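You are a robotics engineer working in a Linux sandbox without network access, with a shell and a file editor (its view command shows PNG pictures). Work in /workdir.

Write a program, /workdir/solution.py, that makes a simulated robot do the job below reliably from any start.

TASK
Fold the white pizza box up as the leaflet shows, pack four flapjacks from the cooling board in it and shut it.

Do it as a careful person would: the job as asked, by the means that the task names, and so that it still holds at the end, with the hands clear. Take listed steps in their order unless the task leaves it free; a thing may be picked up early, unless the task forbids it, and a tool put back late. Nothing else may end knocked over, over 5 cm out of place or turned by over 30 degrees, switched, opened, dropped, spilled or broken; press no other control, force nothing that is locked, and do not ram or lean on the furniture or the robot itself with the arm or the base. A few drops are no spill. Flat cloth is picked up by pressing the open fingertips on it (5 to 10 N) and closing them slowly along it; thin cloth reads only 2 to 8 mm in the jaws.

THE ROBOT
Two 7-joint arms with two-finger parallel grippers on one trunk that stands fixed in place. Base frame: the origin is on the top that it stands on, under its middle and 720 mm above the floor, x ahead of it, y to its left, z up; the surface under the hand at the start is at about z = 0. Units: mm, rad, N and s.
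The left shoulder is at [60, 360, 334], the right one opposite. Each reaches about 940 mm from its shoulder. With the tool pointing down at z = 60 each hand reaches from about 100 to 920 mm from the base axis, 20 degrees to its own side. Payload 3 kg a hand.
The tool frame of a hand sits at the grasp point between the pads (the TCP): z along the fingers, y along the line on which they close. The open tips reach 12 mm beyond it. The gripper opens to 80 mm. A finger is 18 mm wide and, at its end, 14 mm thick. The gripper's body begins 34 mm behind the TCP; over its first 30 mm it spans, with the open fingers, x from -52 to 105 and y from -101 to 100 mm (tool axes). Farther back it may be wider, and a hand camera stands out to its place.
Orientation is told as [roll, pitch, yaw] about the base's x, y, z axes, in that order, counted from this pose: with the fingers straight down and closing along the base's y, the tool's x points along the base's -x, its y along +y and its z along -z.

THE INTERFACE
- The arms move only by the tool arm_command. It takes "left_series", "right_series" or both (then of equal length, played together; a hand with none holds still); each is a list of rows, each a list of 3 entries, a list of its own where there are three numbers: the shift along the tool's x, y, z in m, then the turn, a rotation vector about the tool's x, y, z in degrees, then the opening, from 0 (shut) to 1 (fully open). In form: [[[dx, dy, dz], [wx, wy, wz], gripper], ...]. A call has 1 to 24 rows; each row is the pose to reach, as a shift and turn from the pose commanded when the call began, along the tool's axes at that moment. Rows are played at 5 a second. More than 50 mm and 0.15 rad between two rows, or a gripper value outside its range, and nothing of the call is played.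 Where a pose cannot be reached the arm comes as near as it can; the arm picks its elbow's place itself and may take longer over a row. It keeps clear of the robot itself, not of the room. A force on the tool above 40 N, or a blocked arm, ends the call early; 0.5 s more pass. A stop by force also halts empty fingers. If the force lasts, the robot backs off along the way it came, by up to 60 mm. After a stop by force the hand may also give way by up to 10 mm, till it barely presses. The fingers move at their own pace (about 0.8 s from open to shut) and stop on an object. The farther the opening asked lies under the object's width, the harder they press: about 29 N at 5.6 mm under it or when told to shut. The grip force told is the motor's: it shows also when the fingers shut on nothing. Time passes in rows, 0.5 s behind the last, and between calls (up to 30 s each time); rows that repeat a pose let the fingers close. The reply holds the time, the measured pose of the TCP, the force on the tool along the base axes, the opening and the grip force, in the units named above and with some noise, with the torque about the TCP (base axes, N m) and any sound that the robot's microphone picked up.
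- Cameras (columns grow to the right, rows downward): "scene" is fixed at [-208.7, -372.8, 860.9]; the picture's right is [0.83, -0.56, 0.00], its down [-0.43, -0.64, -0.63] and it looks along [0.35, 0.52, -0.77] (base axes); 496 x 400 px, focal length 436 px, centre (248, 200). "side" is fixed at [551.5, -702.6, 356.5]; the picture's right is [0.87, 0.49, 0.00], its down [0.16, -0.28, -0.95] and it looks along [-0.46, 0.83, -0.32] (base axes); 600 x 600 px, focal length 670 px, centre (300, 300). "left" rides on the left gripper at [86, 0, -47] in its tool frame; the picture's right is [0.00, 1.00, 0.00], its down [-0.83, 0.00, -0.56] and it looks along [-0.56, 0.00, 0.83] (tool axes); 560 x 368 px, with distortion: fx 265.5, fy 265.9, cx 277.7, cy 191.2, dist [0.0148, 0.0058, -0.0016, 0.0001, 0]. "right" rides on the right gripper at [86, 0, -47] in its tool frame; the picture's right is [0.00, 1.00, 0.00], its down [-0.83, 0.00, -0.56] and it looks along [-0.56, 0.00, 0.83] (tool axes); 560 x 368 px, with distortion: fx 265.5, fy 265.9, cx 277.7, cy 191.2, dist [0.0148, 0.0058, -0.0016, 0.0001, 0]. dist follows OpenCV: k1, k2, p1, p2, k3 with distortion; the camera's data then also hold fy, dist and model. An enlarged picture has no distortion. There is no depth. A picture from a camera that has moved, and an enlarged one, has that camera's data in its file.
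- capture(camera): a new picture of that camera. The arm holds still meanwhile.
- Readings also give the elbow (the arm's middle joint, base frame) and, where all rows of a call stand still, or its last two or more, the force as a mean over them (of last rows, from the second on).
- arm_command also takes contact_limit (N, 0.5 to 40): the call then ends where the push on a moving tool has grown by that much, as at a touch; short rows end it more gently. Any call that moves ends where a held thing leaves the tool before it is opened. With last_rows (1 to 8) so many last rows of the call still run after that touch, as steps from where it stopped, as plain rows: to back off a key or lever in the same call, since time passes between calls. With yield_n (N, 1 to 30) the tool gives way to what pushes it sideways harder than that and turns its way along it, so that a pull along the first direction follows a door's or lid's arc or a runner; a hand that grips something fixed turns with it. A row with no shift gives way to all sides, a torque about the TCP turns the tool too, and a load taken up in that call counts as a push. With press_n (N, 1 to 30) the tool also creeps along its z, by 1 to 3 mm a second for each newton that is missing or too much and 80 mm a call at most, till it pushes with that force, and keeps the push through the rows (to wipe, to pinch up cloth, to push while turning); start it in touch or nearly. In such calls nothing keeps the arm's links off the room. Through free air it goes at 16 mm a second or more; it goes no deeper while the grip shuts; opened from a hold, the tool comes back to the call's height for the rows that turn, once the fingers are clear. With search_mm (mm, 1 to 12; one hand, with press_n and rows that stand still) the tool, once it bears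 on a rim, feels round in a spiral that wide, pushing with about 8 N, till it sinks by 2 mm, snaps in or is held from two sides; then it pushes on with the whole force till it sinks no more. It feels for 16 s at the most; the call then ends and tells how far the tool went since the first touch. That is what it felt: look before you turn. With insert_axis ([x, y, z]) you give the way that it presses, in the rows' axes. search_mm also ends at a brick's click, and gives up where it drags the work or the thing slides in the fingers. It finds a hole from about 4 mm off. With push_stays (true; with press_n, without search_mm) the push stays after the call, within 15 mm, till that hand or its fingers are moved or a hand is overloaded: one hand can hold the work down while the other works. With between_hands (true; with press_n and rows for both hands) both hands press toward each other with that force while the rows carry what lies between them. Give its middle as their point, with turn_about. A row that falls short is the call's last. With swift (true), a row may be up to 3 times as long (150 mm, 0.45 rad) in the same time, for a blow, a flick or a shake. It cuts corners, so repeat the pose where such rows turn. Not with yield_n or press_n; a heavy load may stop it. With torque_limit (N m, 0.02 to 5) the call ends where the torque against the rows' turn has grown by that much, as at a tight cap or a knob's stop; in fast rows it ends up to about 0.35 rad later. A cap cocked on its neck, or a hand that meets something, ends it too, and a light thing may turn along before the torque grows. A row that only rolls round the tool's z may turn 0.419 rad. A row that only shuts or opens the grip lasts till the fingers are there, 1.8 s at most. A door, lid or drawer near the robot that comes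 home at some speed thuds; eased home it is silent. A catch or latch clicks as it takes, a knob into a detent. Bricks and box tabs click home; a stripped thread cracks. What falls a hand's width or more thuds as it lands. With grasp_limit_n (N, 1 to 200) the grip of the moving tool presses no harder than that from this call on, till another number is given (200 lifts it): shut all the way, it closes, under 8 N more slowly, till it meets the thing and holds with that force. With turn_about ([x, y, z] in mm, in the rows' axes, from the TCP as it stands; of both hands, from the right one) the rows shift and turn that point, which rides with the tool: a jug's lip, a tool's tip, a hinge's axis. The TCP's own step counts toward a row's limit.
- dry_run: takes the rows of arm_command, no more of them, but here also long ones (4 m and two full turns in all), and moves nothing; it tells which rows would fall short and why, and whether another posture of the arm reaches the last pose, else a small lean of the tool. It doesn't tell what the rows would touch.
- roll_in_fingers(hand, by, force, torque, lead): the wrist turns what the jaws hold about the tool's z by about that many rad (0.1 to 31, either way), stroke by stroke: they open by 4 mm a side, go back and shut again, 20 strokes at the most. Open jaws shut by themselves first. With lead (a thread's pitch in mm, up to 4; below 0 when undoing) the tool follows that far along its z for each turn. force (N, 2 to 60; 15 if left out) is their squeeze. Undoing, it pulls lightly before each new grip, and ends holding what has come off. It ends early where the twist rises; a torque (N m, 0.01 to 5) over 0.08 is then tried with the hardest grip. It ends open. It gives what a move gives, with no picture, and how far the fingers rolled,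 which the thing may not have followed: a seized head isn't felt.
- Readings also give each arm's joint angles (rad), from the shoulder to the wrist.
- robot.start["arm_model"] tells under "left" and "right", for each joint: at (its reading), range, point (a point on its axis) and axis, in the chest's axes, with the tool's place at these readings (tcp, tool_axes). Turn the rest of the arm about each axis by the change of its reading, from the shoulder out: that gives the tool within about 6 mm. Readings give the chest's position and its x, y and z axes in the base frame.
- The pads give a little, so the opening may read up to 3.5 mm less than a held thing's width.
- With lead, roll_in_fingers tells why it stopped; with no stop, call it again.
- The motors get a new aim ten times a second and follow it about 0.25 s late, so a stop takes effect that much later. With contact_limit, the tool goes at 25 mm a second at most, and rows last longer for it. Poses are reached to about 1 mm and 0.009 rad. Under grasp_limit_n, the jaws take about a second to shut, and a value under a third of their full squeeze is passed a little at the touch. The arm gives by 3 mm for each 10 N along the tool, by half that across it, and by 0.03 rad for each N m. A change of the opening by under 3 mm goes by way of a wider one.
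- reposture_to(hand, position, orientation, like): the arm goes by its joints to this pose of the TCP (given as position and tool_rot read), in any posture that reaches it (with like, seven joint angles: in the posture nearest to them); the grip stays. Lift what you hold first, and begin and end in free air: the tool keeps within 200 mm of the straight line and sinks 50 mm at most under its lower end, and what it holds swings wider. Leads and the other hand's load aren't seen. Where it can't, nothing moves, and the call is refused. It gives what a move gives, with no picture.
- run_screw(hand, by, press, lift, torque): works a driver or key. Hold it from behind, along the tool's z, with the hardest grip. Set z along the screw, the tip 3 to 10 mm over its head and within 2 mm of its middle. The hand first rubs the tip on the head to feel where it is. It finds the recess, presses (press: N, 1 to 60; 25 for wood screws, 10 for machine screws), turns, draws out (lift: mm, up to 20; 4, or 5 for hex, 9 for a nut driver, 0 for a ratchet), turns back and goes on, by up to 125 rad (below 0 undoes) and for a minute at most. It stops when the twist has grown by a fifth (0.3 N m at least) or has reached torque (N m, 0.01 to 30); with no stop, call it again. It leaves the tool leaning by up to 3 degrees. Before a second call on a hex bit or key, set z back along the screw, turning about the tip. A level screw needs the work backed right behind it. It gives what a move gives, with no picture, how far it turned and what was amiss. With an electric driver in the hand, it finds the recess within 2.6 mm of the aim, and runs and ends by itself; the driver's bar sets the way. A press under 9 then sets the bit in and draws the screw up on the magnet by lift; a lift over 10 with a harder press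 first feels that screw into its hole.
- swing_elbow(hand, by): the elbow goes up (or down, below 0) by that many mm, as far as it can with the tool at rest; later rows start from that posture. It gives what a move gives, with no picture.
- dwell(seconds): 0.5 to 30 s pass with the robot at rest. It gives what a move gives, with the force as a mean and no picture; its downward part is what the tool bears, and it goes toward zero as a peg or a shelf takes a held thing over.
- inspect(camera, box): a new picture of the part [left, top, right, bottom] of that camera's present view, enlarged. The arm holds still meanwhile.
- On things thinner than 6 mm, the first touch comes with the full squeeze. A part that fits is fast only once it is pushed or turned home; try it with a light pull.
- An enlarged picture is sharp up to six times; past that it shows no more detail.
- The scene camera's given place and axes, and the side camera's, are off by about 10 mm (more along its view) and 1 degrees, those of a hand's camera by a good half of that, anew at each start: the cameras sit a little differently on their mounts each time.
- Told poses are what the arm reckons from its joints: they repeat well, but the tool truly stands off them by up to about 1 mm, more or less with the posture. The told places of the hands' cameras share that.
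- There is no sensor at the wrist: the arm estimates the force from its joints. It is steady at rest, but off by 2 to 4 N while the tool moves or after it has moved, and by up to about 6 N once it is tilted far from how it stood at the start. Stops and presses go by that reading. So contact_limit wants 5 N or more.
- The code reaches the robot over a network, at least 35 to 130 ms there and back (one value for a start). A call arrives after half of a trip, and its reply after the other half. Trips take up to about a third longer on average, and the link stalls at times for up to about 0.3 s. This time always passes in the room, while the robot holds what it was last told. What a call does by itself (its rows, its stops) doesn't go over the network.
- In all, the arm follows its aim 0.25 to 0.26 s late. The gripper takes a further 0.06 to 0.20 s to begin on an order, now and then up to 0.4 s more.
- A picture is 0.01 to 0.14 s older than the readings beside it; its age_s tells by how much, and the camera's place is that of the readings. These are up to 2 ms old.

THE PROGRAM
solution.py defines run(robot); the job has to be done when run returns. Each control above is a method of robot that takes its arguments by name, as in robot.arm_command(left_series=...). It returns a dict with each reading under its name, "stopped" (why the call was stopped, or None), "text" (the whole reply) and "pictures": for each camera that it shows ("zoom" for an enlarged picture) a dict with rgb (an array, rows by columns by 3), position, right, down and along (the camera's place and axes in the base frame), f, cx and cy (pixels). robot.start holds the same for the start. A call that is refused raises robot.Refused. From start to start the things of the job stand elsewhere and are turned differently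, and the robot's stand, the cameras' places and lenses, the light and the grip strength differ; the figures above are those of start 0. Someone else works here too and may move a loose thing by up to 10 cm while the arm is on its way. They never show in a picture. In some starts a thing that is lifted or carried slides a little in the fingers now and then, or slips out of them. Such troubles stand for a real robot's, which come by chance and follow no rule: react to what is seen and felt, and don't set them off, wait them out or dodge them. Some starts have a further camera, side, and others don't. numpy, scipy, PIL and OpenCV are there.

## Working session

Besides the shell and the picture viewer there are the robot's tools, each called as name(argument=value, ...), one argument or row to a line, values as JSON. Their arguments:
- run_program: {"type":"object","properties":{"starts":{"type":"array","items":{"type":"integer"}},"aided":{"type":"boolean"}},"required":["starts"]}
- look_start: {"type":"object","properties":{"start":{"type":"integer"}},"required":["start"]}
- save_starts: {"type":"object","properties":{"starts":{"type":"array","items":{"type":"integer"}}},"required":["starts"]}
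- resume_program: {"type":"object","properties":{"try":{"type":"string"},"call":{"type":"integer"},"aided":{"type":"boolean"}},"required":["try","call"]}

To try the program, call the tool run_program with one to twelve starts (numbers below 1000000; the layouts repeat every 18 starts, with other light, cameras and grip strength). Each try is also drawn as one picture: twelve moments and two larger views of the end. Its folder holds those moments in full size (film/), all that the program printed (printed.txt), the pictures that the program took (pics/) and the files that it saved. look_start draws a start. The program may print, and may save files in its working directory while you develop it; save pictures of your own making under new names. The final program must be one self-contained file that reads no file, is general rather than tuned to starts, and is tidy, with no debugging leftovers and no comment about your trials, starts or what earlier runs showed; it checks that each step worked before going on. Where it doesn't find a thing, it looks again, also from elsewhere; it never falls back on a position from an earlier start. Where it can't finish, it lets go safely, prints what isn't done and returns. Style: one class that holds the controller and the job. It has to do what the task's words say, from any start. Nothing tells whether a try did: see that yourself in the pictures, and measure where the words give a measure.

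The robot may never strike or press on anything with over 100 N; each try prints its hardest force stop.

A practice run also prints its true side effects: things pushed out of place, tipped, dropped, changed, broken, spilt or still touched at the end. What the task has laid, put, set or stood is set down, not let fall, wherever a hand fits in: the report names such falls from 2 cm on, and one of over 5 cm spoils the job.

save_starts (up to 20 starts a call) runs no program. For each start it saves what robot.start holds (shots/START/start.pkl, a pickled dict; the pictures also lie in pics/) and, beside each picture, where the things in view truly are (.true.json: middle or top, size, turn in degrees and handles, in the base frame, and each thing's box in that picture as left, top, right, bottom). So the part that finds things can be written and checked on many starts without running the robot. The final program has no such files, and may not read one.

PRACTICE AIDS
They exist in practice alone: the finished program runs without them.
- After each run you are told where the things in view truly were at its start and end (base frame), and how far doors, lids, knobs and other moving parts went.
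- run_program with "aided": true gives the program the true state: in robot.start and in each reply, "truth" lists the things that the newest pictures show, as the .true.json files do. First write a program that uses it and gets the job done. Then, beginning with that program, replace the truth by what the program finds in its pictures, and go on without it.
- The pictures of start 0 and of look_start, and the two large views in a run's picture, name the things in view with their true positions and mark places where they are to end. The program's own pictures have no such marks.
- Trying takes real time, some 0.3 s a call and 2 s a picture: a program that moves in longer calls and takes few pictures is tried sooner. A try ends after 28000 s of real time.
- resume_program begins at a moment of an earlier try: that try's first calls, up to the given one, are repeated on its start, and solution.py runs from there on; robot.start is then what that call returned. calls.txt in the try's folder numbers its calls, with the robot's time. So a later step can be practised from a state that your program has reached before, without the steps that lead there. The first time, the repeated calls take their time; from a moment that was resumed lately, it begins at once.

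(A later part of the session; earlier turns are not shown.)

```bash
cd /workdir/dev; cat fake.py scan.py kin.py vis.py mont.py; cat ../tools_truth.py
```

```text
"""kinematic dry run of solution.py: clearances and joint margins per call"""
import sys; sys.path.insert(0,'/workdir/dev'); sys.path.insert(0,'/workdir')
from kin import *
import kin
def nm(i): return M.geom(i).name
def skipw(a,b): return (b=='w_table' and a[-2:] in('l0','t1','t2','f1','f2','l1')) or a[-2:] in ('l0','l1','l2') or (b in('w_cakes','w_board') and a[-2:] in('t1','t2','f1','f2'))
def md(A,Bq,skip=None):
    best=(99,'','')
    for i in A:
        for j in Bq:
            if np.linalg.norm(D.geom_xpos[i]-D.geom_xpos[j])-M.geom_rbound[i]-M.geom_rbound[j]>best[0]/1000: continue
            if skip and skip(NM[i],NM[j]): continue
            d=mujoco.mj_geomDistance(M,D,i,j,0.1,None)*1000
            if d<best[0] and d!=0: best=(round(d),NM[i],NM[j])
    return best
NM=[nm(i) for i in range(M.ngeom)]
def clear(h):
    return md(G['left'],G['right']),md(G[h],G['w'],skipw)
class Fake:
    Refused=ValueError
    def __init__(s,start=0,box=None,verbose=True):
        d=pickle.load(open(f'/workdir/shots/{start}/start.pkl','rb'))
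        s.q={h:np.array(d[h+'_joint angles']) for h in OFF}; s.w={h:80 for h in OFF}; s.cmd={h:fk(h,s.q[h]) for h in OFF}; s.t=0; s.box=box; s.verbose=verbose; s.log=[]
        s.start=s.reply()
    def reply(s,stopped=None):
        r={'stopped':stopped,'text':'','clock':s.t,'truth':[{'name':'white pizza box','centre':[*s.box[:2],2],'yaw':s.box[2]-90,'tilt':0}]}
        for h in OFF:
            p,R=s.cmd[h]; r[h+'_position']=p; r[h+'_tool_rot']=R2rpy(R); r[h+'_grip_width']=s.w[h]; r[h+'_ft_force']=[0,0,0]; r[h+'_joint angles']=s.q[h]
        return r
    def begin(s): s.a=(99,'',''); s.b=(99,'',''); s.m=(9,0); s.e=0
    def check(s,h):
        for k in OFF: setq(k,s.q[k],s.w[k])
        a,b=clear(h); s.a=min(s.a,a); s.b=min(s.b,b)
        m=np.minimum(s.q[h]-LIM[:,0],LIM[:,1]-s.q[h]); s.m=min(s.m,(round(m.min(),2),m.argmin()+1))
    def end(s,h,kind):
        f=sys._getframe(3)
        while f.f_code.co_name in('play','settle','touch','posture','wait','look'): f=f.f_back
        s.log.append((f.f_code.co_name,h,s.a,s.b,s.m,s.e))
        bad=s.a[0]<15 or s.b[0]<10 or s.m[0]<.1 or s.e>.5
        if s.verbose and (bad or s.verbose>1): print('%4.0f'%s.t,f.f_code.co_name[:12],f.f_lineno,h[0],kind,'arms',*s.a,'| world',*s.b,'| j%d %.2f'%s.m[::-1],'ERR %.0f'%s.e if s.e>.5 else '',np.array2string(s.q[h],precision=2))
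    def arm_command(s,left_series=None,right_series=None,**kw):
        h='left' if left_series else 'right'; p0,Ra=s.cmd[h]; s.begin()
        rows=left_series or right_series
        if 'contact_limit' in kw: rows=rows[:max(1,len(rows)//2)]
        for d,w,g in rows:
            p,R=p0+Ra@V(*d)*1000,Ra@Rot.from_rotvec(w,degrees=True).as_matrix()
            for P in B.seg(None,s.cmd[h],(p,R),15,.05): s.q[h],e=ik(h,s.q[h],*P)
            s.cmd[h]=(p,R); s.w[h]=g*80; s.e=max(s.e,e); s.check(h); s.t+=.2
        s.t+=.6; s.end(h,'')
        return s.reply('touch' if 'contact_limit' in kw else None)
    def reposture_to(s,hand,position,orientation,like):
        s.begin(); s.cmd[hand]=(V(*position),rpy2R(orientation)); q0=s.q[hand]; q,s.e=ik(hand,like,*s.cmd[hand],it=100)
        for k in np.linspace(0,1,15): s.q[hand]=q0+(q-q0)*k; s.check(hand)
        s.t+=3; s.end(hand,'POST'); return s.reply()
    def dwell(s,seconds): s.t+=seconds; return s.reply()
    def capture(s,**k): return s.reply()
    inspect=capture
if __name__=='__main__':
    import solution as S
    a=[float(x) for x in sys.argv[1:]]+[1,0,0,0,0][len(sys.argv)-1:]
    f=Fake(int(a[1]),(S.WORK_PLACE[0]+a[2],S.WORK_PLACE[1]+a[3],a[4]),int(a[0])); j=S.Dev(f); j.robot.quiet=True; j.fake=True; j.felt=lambda *a,**k:True
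    S.test(j); print('time',round(f.t))
from fake import *
np.set_printoptions(precision=2)
O=V(320,-108,0); BX=np.eye(3)
def box(x,y,a): O[:2]=x,y; BX[:]=Rz(a)
def T(yaw,lean=0,roll=0): return Rz(yaw)@Ry(-lean)@Rx(roll)@R0
SH={'left':V(60,360),'right':V(60,-360)}
def family(h,p,R):
    m=1 if h=='right' else -1
    az=np.arctan2(p[1]-SH[h][1],p[0]-60)*m; out=[]
    yaw=np.arctan2(-R[1,0],-R[0,0])
    if h=='right' and yaw<-1.0: yaw+=2*np.pi
    if h=='left' and yaw>2.4: yaw-=2*np.pi
    for q3 in np.arange(-1.4,1.41,.2):
        best=None
        for q5,q6 in((0,.5),(1.2,.4),(-1.2,.4),(2.2,.4),(-2.2,.4),(0,-.2),(1,-.2),(-1,-.2)):
            q=np.array([az-q3,.4,q3,2.5,q5,q6,az-m*yaw-q5]); W=np.ones(7); W[2]=0
            q,e=ik(h,np.clip(q,LIM[:,0],LIM[:,1]),p,R,60,W)
            if e<.3 and not any(np.abs(q-o).max()<.05 for o in out): out.append(q)
    return out
def follow(h,q,path):
    Q=[q]
    for a,b in zip(path,path[1:]):
        for k,P in enumerate(B.seg(None,a,b,15,.05)):
            q,e=ik(h,q,*P)
            if e>.5: return None
            if k%3==2: Q.append(q)
        Q.append(q)
    return Q
def marg(Q): Q=np.array(Q); return np.minimum(Q-LIM[:,0],LIM[:,1]-Q).min()
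def options(h,path,w):
    path=[(O+BX@V(*p),BX@R) for p,R in path]; out=[]
    for q in family(h,*path[0]):
        Q=follow(h,q,path)
        if Q is None or marg(Q)<.08: continue
        c=(99,)
        for x in Q: setq(h,x,w); c=min(c,md(G[h],G['w'],skipw))
        out.append((Q,marg(Q),c))
    return out
def scan(h,path,hold,w=0,wh=64,n=3):
    o='left' if h=='right' else 'right'
    A=options(h,path,w); Bo=options(o,hold,wh); res=[]
    for Q,m,c in A:
        for Qh,mh,ch in Bo:
            setq(o,Qh[-1],wh); d=(99,)
            for x in Q: setq(h,x,w); d=min(d,md(G['left'],G['right']))
            sc=min(d[0],60)+min(c[0],40)+min(ch[0],40)+100*min(m,.4)+100*min(mh,.4)-5*abs(Q[0][4])-5*abs(Qh[0][4])-10*abs(Q[0][2])-10*abs(Qh[0][2])
            res.append((sc,d,c,ch,m,mh,Q[0],Qh[0]))
    res.sort(key=lambda r:-r[0]); print(h,len(A),len(Bo))
    for r in res[:n]: print('  ',*r[1],'|',*r[2],'|',*r[3],'| m %.2f %.2f'%r[4:6],r[6].round(1).tolist(),r[7].round(1).tolist())
import numpy as np, pickle, mujoco
from scipy.spatial.transform import Rotation as Rot
from base import *
AM=pickle.load(open('/workdir/shots/0/start.pkl','rb'))['arm_model']
LIM=np.array(AM['right']['range'])
def arm_xml(h):
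    m=1 if h=='right' else -1
    return f'''<body name="{h}0" pos="0.06 {-0.36*m} 0.001">
 <geom name="{h}_l0" type="capsule" fromto="0 0 0.03 0 0 0.1" size="0.075"/>
 <body pos="0 0 0.333"><joint name="{h}1"/><geom name="{h}_l1" type="capsule" fromto="0 0 -0.2 0 0 -0.05" size="0.06"/>
 <body quat="1 -1 0 0"><joint name="{h}2"/><geom name="{h}_l2" type="capsule" fromto="0 0 -0.07 0 0 0.07" size="0.06"/>
 <body pos="0 -0.316 0" quat="1 1 0 0"><joint name="{h}3"/><geom name="{h}_l3" type="capsule" fromto="0 0 -0.22 0 0 -0.07" size="0.06"/>
 <body pos="0.0825 0 0" quat="1 1 0 0"><joint name="{h}4"/><geom name="{h}_l4" type="capsule" fromto="0 0 -0.06 0 0 0.06" size="0.058"/>
 <body pos="-0.0825 0.384 0" quat="1 -1 0 0"><joint name="{h}5"/><geom name="{h}_l5a" type="capsule" fromto="0 0 -0.31 0 0 -0.21" size="0.058"/>
   <geom name="{h}_l5b" type="capsule" fromto="0 0.06 -0.2 0 0.095 -0.04" size="0.03"/><geom name="{h}_l5c" type="cylinder" fromto="0 0.015 0 0 0.125 0" size="0.049"/>
 <body quat="1 1 0 0"><joint name="{h}6"/><geom name="{h}_l6a" type="cylinder" fromto="0 0 -0.02 0 0 0.05" size="0.048"/><geom name="{h}_l6b" type="cylinder" fromto="0.088 -0.052 0 0.088 0.08 0" size="0.044"/>
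   <geom name="{h}_l6c" type="capsule" fromto="0 0 0.005 0.088 0.02 0" size="0.045"/>
 <body pos="0.088 0 0" quat="1 1 0 0"><joint name="{h}7"/><geom name="{h}_l7" type="cylinder" fromto="0 0 0.05 0 0 0.107" size="0.044"/>
 <body name="{h}_tcp" pos="0 0 0.207" euler="0 0 180">
   <geom name="{h}_nub" type="box" pos="0 0.06 -0.125" size="0.03 0.028 0.018"/>
   <geom name="{h}_hand" type="mesh" mesh="hand"/>
   <geom name="{h}_bbox" type="box" pos="-0.04 0 -0.06" size="0.012 0.02 0.018"/>
   <geom name="{h}_cam" type="box" pos="0.087 0 -0.067" euler="0 -34 0" size="0.014 0.014 0.014"/>
   <geom name="{h}_stalk" type="capsule" fromto="0.03 0 -0.092 0.08 0 -0.07" size="0.007"/>
   <body><joint name="{h}f1" type="slide" axis="0 1 0"/><geom name="{h}_f1" type="mesh" mesh="fing"/><geom name="{h}_t1" type="box" pos="0 0.0067 0.0033" size="0.0088 0.0067 0.0087"/></body>
   <body euler="0 0 180"><joint name="{h}f2" type="slide" axis="0 1 0"/><geom name="{h}_f2" type="mesh" mesh="fing"/><geom name="{h}_t2" type="box" pos="0 0.0067 0.0033" size="0.0088 0.0067 0.0087"/></body>
 </body></body></body></body></body></body></body></body></body>'''
def vs(L): return ' '.join('%g'%(c/1000) for p in L for c in p)
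HAND=[(sx*x,sy*y,z) for sx in(-1,1) for sy in(-1,1) for x,y,z in((17,96,-34),(21,101,-42),(28,99,-95),(28,88,-106))]
FING=[(sx*x,y,z) for sx in(-1,1) for x,y,z in((9,9,-5.4),(9,15,-5.4),(10.5,25,-22),(10.5,25,-34),(10.5,11,-34))]
XML=f'''<mujoco><compiler angle="degree"/><default><geom contype="0" conaffinity="0"/></default><asset><mesh name="hand" vertex="{vs(HAND)}"/><mesh name="fing" vertex="{vs(FING)}"/></asset><worldbody>
<geom name="w_table" type="box" pos="0.3 0 -0.02" size="0.4 0.8 0.02"/>
<geom name="w_foot" type="cylinder" fromto="0 0 0 0 0 0.09" size="0.05"/>
<geom name="w_bracket" type="box" pos="-0.01 0 0.10" size="0.085 0.035 0.015"/>
<geom name="w_pole" type="capsule" fromto="0 0 0.1 -0.12 0 0.9" size="0.022"/>
<geom name="w_board" type="box" pos="0.125 0.18 0.004" size="0.12 0.11 0.004"/>
<geom name="w_cakes" type="box" pos="0.125 0.18 0.019" size="0.105 0.072 0.011"/>
<geom name="w_sill" type="box" pos="0.65 -0.48 0.012" size="0.05 0.3 0.014"/><geom name="w_frame" type="box" pos="0.7 -0.5 0.4" size="0.04 0.3 0.4"/><geom name="w_wall" type="box" pos="0.75 0 0.5" size="0.05 0.8 0.5"/>
<geom name="w_leaflet" type="mesh" mesh="leaf"/>
{arm_xml('left')}{arm_xml('right')}</worldbody><asset><mesh name="leaf" vertex="{vs([(x,y,z) for y in (68,530) for x,z in ((325 if y<100 else 295,0),(570,0),(475 if y<100 else 445,265),(540,265))])}"/></asset></mujoco>'''
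M=mujoco.MjModel.from_xml_string(XML); D=mujoco.MjData(M)
def std(h,q):
    m=1 if h=='right' else -1
    return np.array([m*q[0],q[1],m*q[2],-q[3],m*q[4],np.pi-q[5],m*q[6]])
SG={h:np.array([m,1,m,-1,m,-1,m]) for h,m in(('right',1),('left',-1))}
OFF={'left':0,'right':9}
def setq(h,q,w=None):
    D.qpos[OFF[h]:OFF[h]+7]=std(h,q)
    if w is not None: D.qpos[OFF[h]+7:OFF[h]+9]=w/2000
    mujoco.mj_kinematics(M,D)
def fk(h,q):
    setq(h,q); b=D.body(h+'_tcp'); return b.xpos*1000,b.xmat.reshape(3,3).copy()
def jac(h):
    p=D.body(h+'_tcp').xpos; a=D.xaxis[OFF[h]:OFF[h]+7]; c=D.xanchor[OFF[h]:OFF[h]+7]
    return np.r_[np.cross(a,p-c).T,a.T]*SG[h]
G={k:[i for i in range(M.ngeom) if M.geom(i).name.startswith(k)] for k in('left','right','w')}
def mind(A,Bq,skip=None):
    best=(200,'','')
    for i in A:
        for j in Bq:
            if np.linalg.norm(D.geom_xpos[i]-D.geom_xpos[j])-M.geom_rbound[i]-M.geom_rbound[j]>best[0]/1000: continue
            if skip and skip(M.geom(i).name,M.geom(j).name): continue
            d=mujoco.mj_geomDistance(M,D,i,j,0.2,None)*1000
            if d<best[0]: best=(round(d,1),M.geom(i).name,M.geom(j).name)
    return best
def ik(h,q,p,R,it=30,W=np.ones(7)):
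    q=np.array(q,float)
    for k in range(it):
        a,A=fk(h,q); e=np.r_[(p-a)/1000,Rot.from_matrix(R@A.T).as_rotvec()]
        if np.abs(e).max()<2e-5: break
        J=jac(h)*W
        for _ in range(3):
            d=W*(J.T@np.linalg.solve(J@J.T+1e-5*np.eye(6),e)); d*=min(1,.3/np.abs(d).max())
            bad=(q+d<LIM[:,0])|(q+d>LIM[:,1])
            if not bad.any(): break
            J[:,bad]=0
        q=np.clip(q+d,LIM[:,0],LIM[:,1])
    return q,np.linalg.norm(e[:3])*1000+np.linalg.norm(e[3:])*200
import numpy as np, cv2, json
from PIL import Image
def load(f):
    f=f[:-4] if f.endswith('.png') else f
    p=json.load(open(f+'.json'))
    for k in ('position','right','down','along'): p[k]=np.array(p[k])
    p['rgb']=np.array(Image.open(f+'.png').convert('RGB')); return p
def proj(p,X):
    d=np.asarray(X,float)-p['position']; z=d@p['along']; x=d@p['right']/z; y=d@p['down']/z
    if p.get('dist') is not None:
        k1,k2,p1,p2,k3=p['dist']; r=x*x+y*y; k=1+r*(k1+r*(k2+r*k3))
        x,y=x*k+2*p1*x*y+p2*(r+2*x*x),y*k+p1*(r+2*y*y)+2*p2*x*y
    return np.stack([p['cx']+p['f']*x,p['cy']+p.get('fy',p['f'])*y],-1)
def rect(p,o,a,b,ar,br,s):
    A,Bb=np.meshgrid(np.arange(ar[0],ar[1],1/s),np.arange(br[0],br[1],1/s))
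    X=np.array(o)+A[...,None]*np.array(a)+Bb[...,None]*np.array(b)
    uv=(proj(p,X)-0.5).astype(np.float32)
    return cv2.remap(p['rgb'],uv[...,0],uv[...,1],cv2.INTER_LINEAR)
def grid(im,ar,br,s,step=10):
    o=im.copy()
    for a in range(int(np.ceil(ar[0]/step))*step,ar[1],step):
        x=int((a-ar[0])*s); cv2.line(o,(x,0),(x,im.shape[0]),(0,255,255),1)
    for a in range(int(np.ceil(br[0]/step))*step,br[1],step):
        x=int((a-br[0])*s); cv2.line(o,(0,x),(im.shape[1],x),(0,255,255),1)
    o=cv2.addWeighted(o,.3,im,.7,0)
    for a in range(int(np.ceil(ar[0]/step))*step,ar[1],step): cv2.putText(o,str(a),(int((a-ar[0])*s),10),0,.35,(255,255,0))
    for a in range(int(np.ceil(br[0]/step))*step,br[1],step): cv2.putText(o,str(a),(0,int((a-br[0])*s)),0,.35,(255,255,0))
    return o
import sys
from PIL import Image, ImageDraw
def mont(files,out,cols=2,w=None):
    ims=[Image.open(f).convert('RGB') for f in files]
    if w: ims=[i.resize((w,int(i.size[1]*w/i.size[0])),Image.LANCZOS) for i in ims]
    W=max(i.size[0] for i in ims);H=max(i.size[1] for i in ims)
    rows=(len(ims)+cols-1)//cols
    im=Image.new('RGB',(W*cols,H*rows))
    for k,i in enumerate(ims):
        im.paste(i,(k%cols*W,k//cols*H))
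        ImageDraw.Draw(im).text((k%cols*W+3,k//cols*H+3),'/'.join(files[k].split('/')[-3::2]),fill=(255,255,0))
    im.save(out)
if __name__=='__main__':
    mont(sys.argv[4:],sys.argv[1],int(sys.argv[2]),int(sys.argv[3]))
import json,glob,pickle,sys
def truth(s):
    T={}; fl=[]
    for f in glob.glob(f'shots/{s}/pics/*.true.json'):
        for t in json.load(open(f))['things']:
            if t['name']=='flapjack':
                if not any(abs(t['centre'][0]-u['centre'][0])+abs(t['centre'][1]-u['centre'][1])<3 for u in fl): fl.append(t)
            else: T[t['name']]=t
    return T,fl
if __name__=='__main__':
  for s in range(18):
    T,fl=truth(s)
    d=pickle.load(open(f'shots/{s}/start.pkl','rb'))
    print(s,list(d['pictures']),d['left_position'],d['right_position'],d['chest position'], d['arm_model']['left']['point'][0])
    for n in T:
        if 'size' in T[n]: print('   ',n,T[n].get('centre',T[n].get('top')),T[n]['size'],T[n]['yaw'])
    print('   ',[(f['centre'],f['size'],f['yaw']) for f in fl])
    print('   ',[n[16:] for n in T if 'size' not in T[n]])
```

```bash
cd /workdir; for r in 023 025 034 035 036 037 038 039; do echo "=== $r"; sed -n '/^def test/,$p' runs/${r}_*/solution.py; done
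```

```text
=== 023
def test(j):
    j.frame(); j.clear_hands(); q=j.robot.quiet; j.robot.quiet=True
    j.to_base('right',(380,-125,200),tool(0,-35)); j.play('right')
    j.draw_blank(); j.frame()
    j.hold('right',15,-50,tool(90,12),POSTURE['right holds side'])
    j.raise_side('left')
    j.let_go('right',50); j.to('right',(50,-130,70),tool(90)); j.play('right'); j.frame()
    j.hold('left',10,38,tool(-90,12),POSTURE['left holds side'])
    j.raise_side('right'); j.frame()
    j.let_go('left'); j.to('left',(-90,30,90),tool(-90))
    j.hold('left',-100,0,tool(0,10),POSTURE['left holds front'],15)
    j.to('right',(110,-40,80),tool(180)); j.play('right')
    j.posture('right',(110,-30,75),tool(180),POSTURE['right ears'])
    j.fold_ears('right',1)
    j.hold('right',160,0,tool(180),POSTURE['right holds back'],15)
    j.let_go('left',60)
    j.fold_ears('left',-1)
    j.to('left',(-180,0,60),jaw=0); j.play('left')
    j.let_go('right',60)
    j.hold('right',45,-10,tool(180,14),POSTURE['right holds back']); j.frame(); j.robot.quiet=q
    j.raise_front()
    j.let_go('right',60)
    j.hold('right',190,0,tool(180),POSTURE['right holds back'],15); j.frame()
    j.roll_front()
    h='left'
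    j.to(h,jaw=30,rest=3); j.play(h)
    j.by(h,(0,0,60)); j.play(h)
    j.snap('left')
=== 025
def test(j):
    j.frame()
    if hasattr(j,'fake'):
        j.posture('right',(110,-30,75),tool(180),POSTURE['right ears']); j.hold('right',45,-10,tool(180,14),POSTURE['right holds back'])
        j.posture('left',(-180,0,60),tool(0),POSTURE['left holds front'])
    j.let_go('right',60); j.to('right',(130,-20,80)); j.play('right')
    j.seat_ears()
    j.to('left',(-180,0,70),tool(-90),jaw=0); j.play('left')
    j.hold('right',57,-12,tool(180,15),POSTURE['right holds back'])
    j.frame()
    j.snap('side',(-80,0,30),90); j.snap('right')
    try: j.roll_front()
    finally: j.snap('side',(-80,0,30),90); j.snap('right'); j.snap('left')
=== 034
def test(j):
    j.frame(); hand='left'; j.jaw['left']=0
    try:
        j.to('left',jaw=9.2,rest=4); j.play('left'); print(j.now['left_grip_force'])
        j.to('right',rest=7); j.play('right',press_n=26,push_stays=True)
        j.to('left',jaw=0,rest=4); j.play('left'); print(j.now['left_grip_force'])
        j.to('left',jaw=11,rest=4); j.play('left'); print(j.now['left_grip_force'])
        j.to('left',jaw=15,rest=4); j.play('left'); print(j.now['left_grip_force'])
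        j.let_go('right',30)
        j.to('left',jaw=30,rest=3); j.play('left')
    finally: j.snap('side',(-80,0,30),90); j.snap('left')
=== 035
def test(j):
    j.frame()
    if hasattr(j,'fake'):
        j.posture('right',(-78,-64,78),tool(90,12),(0.0, 0.1, 0.4, 2.8, -2.4, -0.2, 1.3))
        j.posture('left',(-78,44,21),tool(-90),[1.17,0.45,0,2.45,0,0.24,-0.4]); print('---')
        j.frame=lambda:0
    j.by('left',(0,0,80)); j.to_base('left',(250,130,260),tool(-45)); j.play('left')
    j.by('right',(0,0,30)); j.to('right',(10,-80,110)); j.play('right')
    j.posture('right',(40,-60,110),tool(80),(0.6,0.2,0,2.4,0,0.5,-0.6))
    axes=tool(0,-35); edge=axes@vec(TIP_X,0,TIP_Z)
    j.to('right',vec(-60,0,80)-edge,axes,jaw=80); j.to('right',vec(-60,0,30)-edge,speed=80); j.play('right')
    j.set_box(165,-122,0)
    j.to('right',vec(-73,0,30)-edge,axes,speed=40); j.play('right')
    j.by('right',(15,0,5)); j.to('right',(100,0,120)); j.to('right',(225,-40,120),tool(70)); j.play('right')
    j.frame()
    j.hold('right',215,-48,tool(90,12),POSTURE['right holds side'])
    j.to('left',(120,115,100),tool(-90),jaw=0)
    j.fold_over('left',(168,WING_V),-90,TUCK,153,POSTURE['left side'])
    j.let_go('right',50); j.to('right',(235,-130,70),tool(90)); j.play('right'); j.frame()
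    j.hold('left',175,40,tool(-90,12),(1.0, 0.4, -0.0, 2.4, 0.5, 0.2, -1.0))
    j.fold_over('right',(230,-WING_V),90,TUCK,153,POSTURE['right side'])
    j.let_go('left'); j.to('left',(100,30,90),tool(-90)); j.play('left'); j.frame()
    j.to('right',(310,-40,80),tool(180)); j.play('right')
    j.hold('left',135,0,tool(0,10),(1.1, 0.4, -0.0, 2.3, -0.4, 0.4, 1.5))
    j.fold_over('right',(273,0),180,TUCK,153,(-0.8, 1.1, 1.2, 2.3, -1.4, 1.0, -1.8))
    j.snap('side',(150,0,20),170); j.snap('scene',(150,0,20),200)
=== 036
def test(j):
    j.frame()
    if hasattr(j,'fake'):
        j.set_box(167,-127,0)
        j.posture('right',(301,0,62),tool(180),(-0.8, 1.1, 1.2, 2.3, -1.4, 1.0, -1.8))
        j.posture('left',(135,0,16),tool(0,10),(1.1, 0.4, -0.0, 2.3, -0.4, 0.4, 1.5)); print('---')
        j.frame=lambda:0
    j.let_go('left',90); j.to('left',(60,30,130)); j.play('left')
    j.to('right',(255,0,62),tool(180),jaw=70,rest=3); j.to('right',(255,0,20),speed=60); j.play('right')
    j.set_box(300,-115,0)
    j.to('right',(262.7,0,20),tool(180),speed=40); j.by('right',(-6,0,0)); j.by('right',(0,0,45)); j.play('right'); j.frame()
    j.hold('left',-52,0,tool(0,12),POSTURE['left holds front'],20)
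    def corner(u,z,lean=0,**how):
        axes=tool(180,lean); j.to('right',vec(u,0,z)-axes@vec(-TIP_X,0,TIP_Z),axes,**how)
    corner(281,50,jaw=0); corner(281,1.2,speed=60,rest=2); corner(271,1.2,speed=12); j.play('right')
    for a in (2,4,6,9,12,16,20): corner(81.5+189.5*cos(a),1.2+189.5*sin(a))
    j.play('right')
    for a in range(25,61,5): corner(81.5+188*cos(a),189*sin(a)-np.clip((a-20)/3,0,8),np.clip(a-30,0,20))
    j.play('right')
    for a in range(65,91,5): corner(81.5+188*cos(a),189*sin(a)-8,20)
    j.play('right')
    j.snap('side',(80,0,90),170)
    j.let_go('left',60)
    ax=tool(0,8); e=ax@vec(-TIP_X,0,TIP_Z)
    j.to('left',vec(-90,0,65)-e,ax); j.to('left',vec(-90,0,33)-e); j.to('left',vec(-83.5,0,33)-e,speed=20); j.play('left')
    for A in ((80,70,60,50,40),(35,30),(25,20),(15,10),(5,2),(0,),(-1.5,)):
        for a in A:
            R=np.interp(a,(40,90),(110,143))
            corner(81.5-R*cos(a)+1.5*sin(a),40+R*sin(a)+1.5*cos(a),20,speed=40)
        j.play('right')
        if a==30: j.by('left',(-15,0,0)); j.to('left',(-120,120,150),tool(-60)); j.to_base('left',(250,130,260),tool(-45)); j.play('left')
    j.snap('side',(0,0,30),130)
    j.robot.dwell(seconds=10)
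    j.by('right',(30,0,100),speed=50); j.play('right')
    j.robot.dwell(seconds=10)
    j.snap('side',(0,0,30),130); j.snap('right')
=== 037
def test(j):
    j.frame()
    def corner(u,z,lean=0,**how):
        axes=tool(180,lean); j.to('right',vec(u,0,z)-axes@vec(-TIP_X,0,TIP_Z),axes,**how)
    j.aim['right'][0][0]-=2.5
    corner(269.5,1.2,speed=12); j.play('right')
    for A in ((1,2,3),(5,7,9),(12,15,18),(22,26,30),(35,40,45)):
        for a in A: corner(120+149.5*cos(a),1.2+150.5*sin(a),speed=20)
        j.play('right')
    corner(245,112,speed=30); j.play('right'); j.robot.dwell(seconds=5)
    j.snap('side',(150,0,60),170)
=== 038
def test(j):
    j.frame()
    def corner(u,z,lean=0,**how):
        axes=tool(180,lean); j.to('right',vec(u,0,z)-axes@vec(-TIP_X,0,TIP_Z),axes,**how)
    corner(280,90); corner(280,20,rest=1); corner(266,20,speed=20); j.play('right')
    for A in ((18,22,26,30),(35,40,45,50,55,60),(65,70,75,80,85,90),(95,100),(105,110)):
        for a in A: corner(120+150*cos(a)-np.clip(a-50,0,20)/5,153*sin(a)-18,np.clip(a-50,0,20),speed=50)
        j.play('right')
    j.robot.dwell(seconds=8)
    j.snap('side',(120,0,60),130)
    for a in range(105,50,-5): corner(120+155*cos(a),153*sin(a)-14,20,speed=50)
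    j.play('right')
    j.robot.dwell(seconds=3)
    j.snap('side',(120,0,60),130)
=== 039
def test(j):
    j.frame()
    j.let_go('left',70)
    ax=tool(-25,18); e=ax@vec(-TIP_X,40+TIP_Y,TIP_Z)
    j.to('left',vec(-92,52,80)-e,ax,jaw=80); j.play('left'); j.posture('left',vec(-92,52,70)-e,ax,[2.0, 0.4, -0.6, 2.5, -0.3, 0.1, 1.3])
    j.to('left',vec(-90,52,34)-e,speed=60); j.to('left',vec(-83.5,52,34)-e,speed=20); j.play('left')
    def lid(b,l,R,lean,**how):
        f=b+l; axes=tool(180,lean)
        j.to('right',vec(81.5+38.5*cos(b)+R*cos(f)+1.5*sin(f),35,1.5+38.5*sin(b)+R*sin(f)-1.5*cos(f))-axes@vec(-TIP_X,0,TIP_Z),axes,speed=40)
    j.by('right',(8,0,0))
    lid(12,38,150,30); lid(12,42,138,30); j.play('right')
    K=np.array([(12,42,138,30),(25,50,135,33),(40,60,130,40),(30,70,70,40),(50,66,75,40),(70,62,80,35),(86,60,85,30),(87,68,95,30),(87,76,105,30),(87,82,115,25),(88,87,120,25),(89,90,125,25),(90,91,125,25)])
    for a,b in zip(K,K[1:]):
        for t in (.25,.5,.75,1): lid(*(a+(b-a)*t))
        j.play('right')
        if b[1] in (60,76): j.snap('side',(30,0,60),130)
    j.snap('side',(0,0,30),130)
    j.robot.dwell(seconds=10)
    j.by('right',(30,0,100),speed=50); j.play('right')
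    j.robot.dwell(seconds=10)
    j.snap('side',(0,0,30),130); j.snap('left')
```

View /workdir/runs/040_start14/film.png

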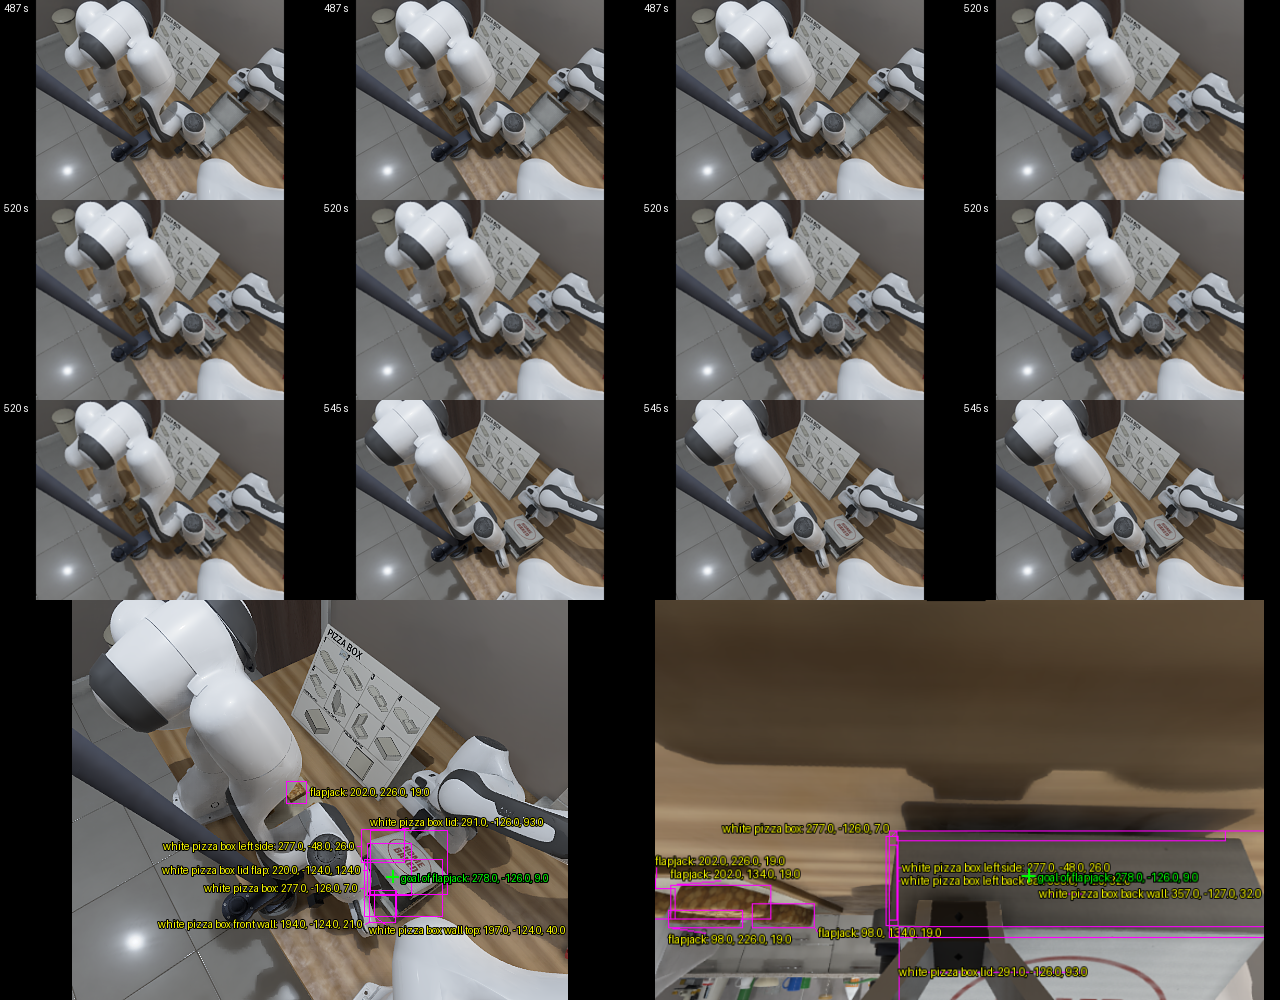

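```bash
cd /workdir; sed 's/ *$//' runs/040_start14/printed.txt | cut -c1-220; sed 's/ *$//' runs/039_start14/printed.txt | cut -c1-220
```

```text
1 test  t493 R[214.7  -0.  126.9] F[ 0 -1  0] w0.0 BOX(298,-123,2 y1 t0) fw=89 iw=97 l=46 lbe=81 lf=89 llw=87 ls=88 rlw=89 rs=88 wt=82
2 path  t496 R[120.5  -0.4 145.4] F[ 0 -2  0] w0.0 bw=17 l=79
3 path  t499 R[133.9  -0.   17.7] F[ 2 -1 -1] w0.0 bw=15 l=82 rbe=79
4 path  t501 R[133.2  -0.1  23.3] F[ 1 -1 -2] w0.0 bw=18 l=79
5 path  t502 R[131.7  -0.   27.6] F[ 4 -1 -1] w0.0 bw=25 l=70
6 test  t503 R[126.3  -0.4  33.1] F[13 -2  5] w0.0 bw=36 l=80 rbe=83
7 test  t505 R[116.7  -0.1  41.4] F[13 -3 12] w0.0 bw=54 l=69 lbe=89 rbe=90
8 test  t506 R[101.6  -0.1  47. ] F[ 8 -4 18] w0.0 bw=77 l=60 lbe=88 rbe=88
9 test  t507 R[98.9  0.2 47.6] F[ 7 -3 19] w0.0 bw=81 l=56
10 test  t508 R[97.   0.2 47.8] F[ 8 -4 21] w0.0 bw=84 l=52
11 test dwel t520 L[-51.7   0.   16.6] F[-5  2 20] w64.1 R[96.6  0.9 47.8] F[ 7 -3 21] w0.0
12 snap insp t0
13 test  t525 R[160.8   0.2  31.9] F[-1 -1 -1] w0.0 bw=33 l=50 lbe=82 rbe=81
14 test dwel t530 L[-51.3  -0.1  16.5] F[-6  1 19] w64.1 R[160.8   0.1  31.9] F[-1 -1 -1] w0.0
15 snap insp t0
16 let_go  t531 L[-50.6   2.3  78.2] F[0 0 0] w64.1
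17 test  t532 L[-126.4    8.3   89.2] F[0 0 2] w79.9
18 test repo t533 L[-125.9    8.5   79. ] F[0 1 1] w79.9
19 test  t535 L[-117.5    8.7   43.8] F[ 0 -1  0] w79.9
20 test  t539 R[97.3 44.8 43.4] F[4 0 0] w0.0 BOX(298,-124,6 y0 t3) bw=87 lbe=89 rbe=89
21 path  t541 R[92.5 44.6 51.1] F[ 7 -1  0] w0.0 BOX(296,-124,10 y0 t6) bw=91 fw=91
22 path  t542 R[88.2 44.3 52.3] F[12 -1  0] w0.0 BOX(292,-124,11 y0 t6)
23 path  t543 R[83.8 43.8 52.7] F[20  0  0] w0.0 BOX(288,-124,11 y0 t7) lbe=94 rbe=94
24 path  t545 R[74.2 43.8 56.5] F[6 0 0] w0.0 BOX(277,-125,7 y-1 t4) l=51 lbe=93 rbe=93 stopped in row 4 (right hand): the force on the tool passed its limit at 42 N (the readings are from after the stop); the commanded 
Traceback (most recent call last):
  File "solution.py", line 410, in path
    j.play('right')
    ~~~~~~^^^^^^^^^
  File "solution.py", line 142, in play
    raise Trouble(f"the {hand} hand was held up: {stop}")
<run_path>.Trouble: the right hand was held up: stopped in row 4 (right hand): the force on the tool passed its limit at 42 N (the readings are from after the stop); the commanded pose is now the measured one

1 let_go  t492 L[-50.9   1.9  78.5] F[-2  0  0] w64.1 BOX(298,-123,2 y0 t0) fw=89 iw=97 l=46 lbe=81 lf=89 llw=87 ls=88 rlw=89 rs=88 wt=82
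2 test  t494 L[-125.9    9.2   88.5] F[1 1 1] w79.9 bw=11
3 test repo t495 L[-125.9    8.8   78.7] F[0 1 2] w79.9
4 test  t496 L[-117.5    8.7   42.6] F[0 1 0] w79.9
5 test  t499 R[214.6  35.2 126.5] F[-1 -1  0] w0.0
6 test  t501 R[166.8  35.2 153.7] F[-1  0 -1] w0.0 l=63
7 test  t503 R[104.1  34.9 158.4] F[ 0  0 -1] w0.0 l=83
8 snap insp t0
9 test  t506 R[118.6  35.4  93.9] F[ 0  0 -1] w0.0 bw=15 l=86 rbe=79
10 test  t507 R[ 91.3  34.6 104.2] F[6 0 1] w0.0 BOX(295,-123,6 y0 t3) bw=28 fw=91 l=87 lbe=98 rbe=98
11 test  t510 R[ 56.4  34.6 104.2] F[ 3 -1  0] w0.0 bw=58 l=76 lbe=163 llw=92 rlw=93
12 test  t511 R[28.4 35.1 95.7] F[ 0 -1  0] w0.0 BOX(297,-123,2 y0 t0) bw=65 fw=89 l=83 lbe=172 llw=94 rlw=94
13 snap insp t0
14 test  t512 R[11.9 35.  88.3] F[ 2 -1 -1] w0.0 bw=71 l=86 llw=97 rlw=97
15 test  t514 R[-2.9 35.  78.5] F[1 0 0] w0.0 bw=78 l=87 llw=99 rlw=99
16 snap insp t0
17 test  t515 R[-16.3  35.   71.7] F[2 1 1] w0.0 bw=82 l=88 llw=101 rlw=101
18 test  t517 R[-23.4  34.9  60.2] F[ 1 -2  3] w0.0 bw=88 l=90 llw=106 rlw=106
19 test  t518 R[-28.5  35.2  53.9] F[ 3 -1  6] w0.0 BOX(295,-125,2 y-1 t0) bw=89 l=92 llw=108 rlw=108
20 test  t520 R[-29.1  35.2  50.9] F[ 3 -2 11] w0.0 iw=100 l=93 llw=110 rlw=110 wt=78
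21 snap insp t0
22 test dwel t530 L[-117.2    9.2   42.5] F[-3  1  0] w79.6 R[-30.2  35.3  50.6] F[ 2 -2 11] w0.0 bw=91 iw=102 l=91 wt=77
23 test  t533 R[ -0.7  34.4 147. ] F[-1  0  0] w0.0 BOX(297,-125,2 y-2 t0) lf=90 llw=109 rs=87
24 test dwel t544 L[-116.8    9.1   42.4] F[0 1 1] w79.9 R[ -1.1  34.7 147.1] F[ 0  0 -1] w0.0
25 snap insp t0
26 snap capt t0
```

```bash
cd /workdir; ls pics runs/002_start4/pics runs/003_start4/pics runs/004_start0/pics runs/005_start0/pics runs/006_start0/pics runs/040_start14/pics runs/039_start14/pics; cat shots/14/pics/000_scene.true.json | head -c 3000
```

```text
pics:

runs/002_start4/pics:
000_left.json
000_left.png
000_right.json
000_right.png
000_scene.json
000_scene.png
000_side.json
000_side.png
001_zoom.json
001_zoom.png
002_zoom.json
002_zoom.png
003_zoom.json
003_zoom.png
004_zoom.json
004_zoom.png
005_zoom.json
005_zoom.png
007_right.json
007_right.png
009_right.json
009_right.png
012_right.json
012_right.png

runs/003_start4/pics:
000_left.json
000_left.png
000_right.json
000_right.png
000_scene.json
000_scene.png
000_side.json
000_side.png
002_right.json
002_right.png
003_zoom.json
003_zoom.png
004_zoom.json
004_zoom.png
005_zoom.json
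005_zoom.png
006_zoom.json
006_zoom.png
009_right.json
009_right.png
010_zoom.json
010_zoom.png
011_zoom.json
011_zoom.png
012_zoom.json
012_zoom.png
013_zoom.json
013_zoom.png
019_left.json
019_left.png
020_zoom.json
020_zoom.png
023_left.json
023_left.png
024_zoom.json
024_zoom.png
025_scene.json
025_scene.png

runs/004_start0/pics:
000_left.json
000_left.png
000_right.json
000_right.png
000_scene.json
000_scene.png
000_side.json
000_side.png
002_zoom.json
002_zoom.png
005_zoom.json
005_zoom.png
007_side.json
007_side.png
011_zoom.json
011_zoom.png
014_side.json
014_side.png

runs/005_start0/pics:
000_left.json
000_left.png
000_right.json
000_right.png
000_scene.json
000_scene.png
000_side.json
000_side.png
005_right.json
005_right.png
022_zoom.json
022_zoom.png

runs/006_start0/pics:
000_left.json
000_left.png
000_right.json
000_right.png
000_scene.json
000_scene.png
000_side.json
000_side.png

runs/039_start14/pics:
268_zoom.json
268_zoom.png
274_zoom.json
274_zoom.png
277_zoom.json
277_zoom.png
282_zoom.json
282_zoom.png
287_zoom.json
287_zoom.png
288_left.json
288_left.png

runs/040_start14/pics:
274_zoom.json
274_zoom.png
277_zoom.json
277_zoom.png
{"time_s": 0.0, "things": [{"name": "white pizza box", "centre": [148.0, -130.0, 2.0], "size": [153.0, 163.0, 3.0], "yaw": -84.0, "tilt": 0, "foot_top_z": [0.0, 3.0], "box": [239, 264, 334, 355]}, {"name": "flapjack", "centre": [98.0, 226.0, 19.0], "size": [46.0, 52.0, 21.0], "yaw": -84.0, "tilt": 0, "foot_top_z": [8.0, 29.0], "box": [177, 198, 203, 222]}, {"name": "white pizza box inside", "top": [150.0, -129.0, 3.0], "size": [126.0, 126.0], "yaw": -84.0}, {"name": "flapjack", "centre": [202.0, 134.0, 19.0], "size": [46.0, 52.0, 21.0], "yaw": -83.0, "tilt": 0, "foot_top_z": [8.0, 29.0], "box": [228, 202, 253, 227]}, {"name":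 "flapjack", "centre": [98.0, 134.0, 19.0], "size": [46.0, 52.0, 21.0], "yaw": -87.0, "tilt": 0, "foot_top_z": [8.0, 29.0], "box": [195, 222, 221, 248]}, {"name": "flapjack", "centre": [202.0, 226.0, 19.0], "size": [46.0, 52.0, 21.0], "yaw": -91.0, "tilt": 0, "foot_top_z": [8.0, 29.0], "box": [210, 180, 234, 203]}, {"name": "leaflet", "centre": [466.0, 284.0, 133.0], "size": [420.0, 193.0, 265.0], "yaw": -88.0, "tilt": 0, "foot_top_z": [0.0, 265.0], "box": [219, 26, 368, 202]}, {"name": "white pizza box lid flap", "centre": [434.0, -99.0, 2.0], "handles": [[441.0, -98.0, 2.0]], "moves": "turns", "axis": [0.11, -0.99, 0.0], "pivot": [419.0, -100.0, 2.0], "now": 0.0, "shut_open": [90.0, 0.0], "box": [341, 218, 384, 256]}, {"name": "white pizza box left lid wing", "centre": [337.0, -22.0, 2.0], "handles": [[344.0, -14.0, 2.0]], "moves": "turns", "axis": [0.99, 0.11, 0.0], "pivot": [336.0, -37.0, 2.0], "now": 0.0, "shut_open": [90.0, 0.0], "box": [299, 217, 337, 254]}, {"name": "white pizza box lid", "centre": [343.0, -108.0, 2.0], "moves": "turns", "axis": [0.11, -0.99, 0.0], "pivot": [267.0, -117.0, 2.0], "now": 0.0, "shut_open": [90.0, 0.0], "box": [299, 221, 382, 297]}]}
```

```bash
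cd /workdir; python3 dev/mont.py /tmp/a.png 2 700 runs/003_start4/pics/020_zoom.png runs/003_start4/pics/024_zoom.png runs/002_start4/pics/001_zoom.png runs/002_start4/pics/002_zoom.png; python3 dev/mont.py /tmp/b.png 3 450 runs/039_start14/pics/*zoom.png runs/040_start14/pics/*zoom.png
```

```text
(no output)
```

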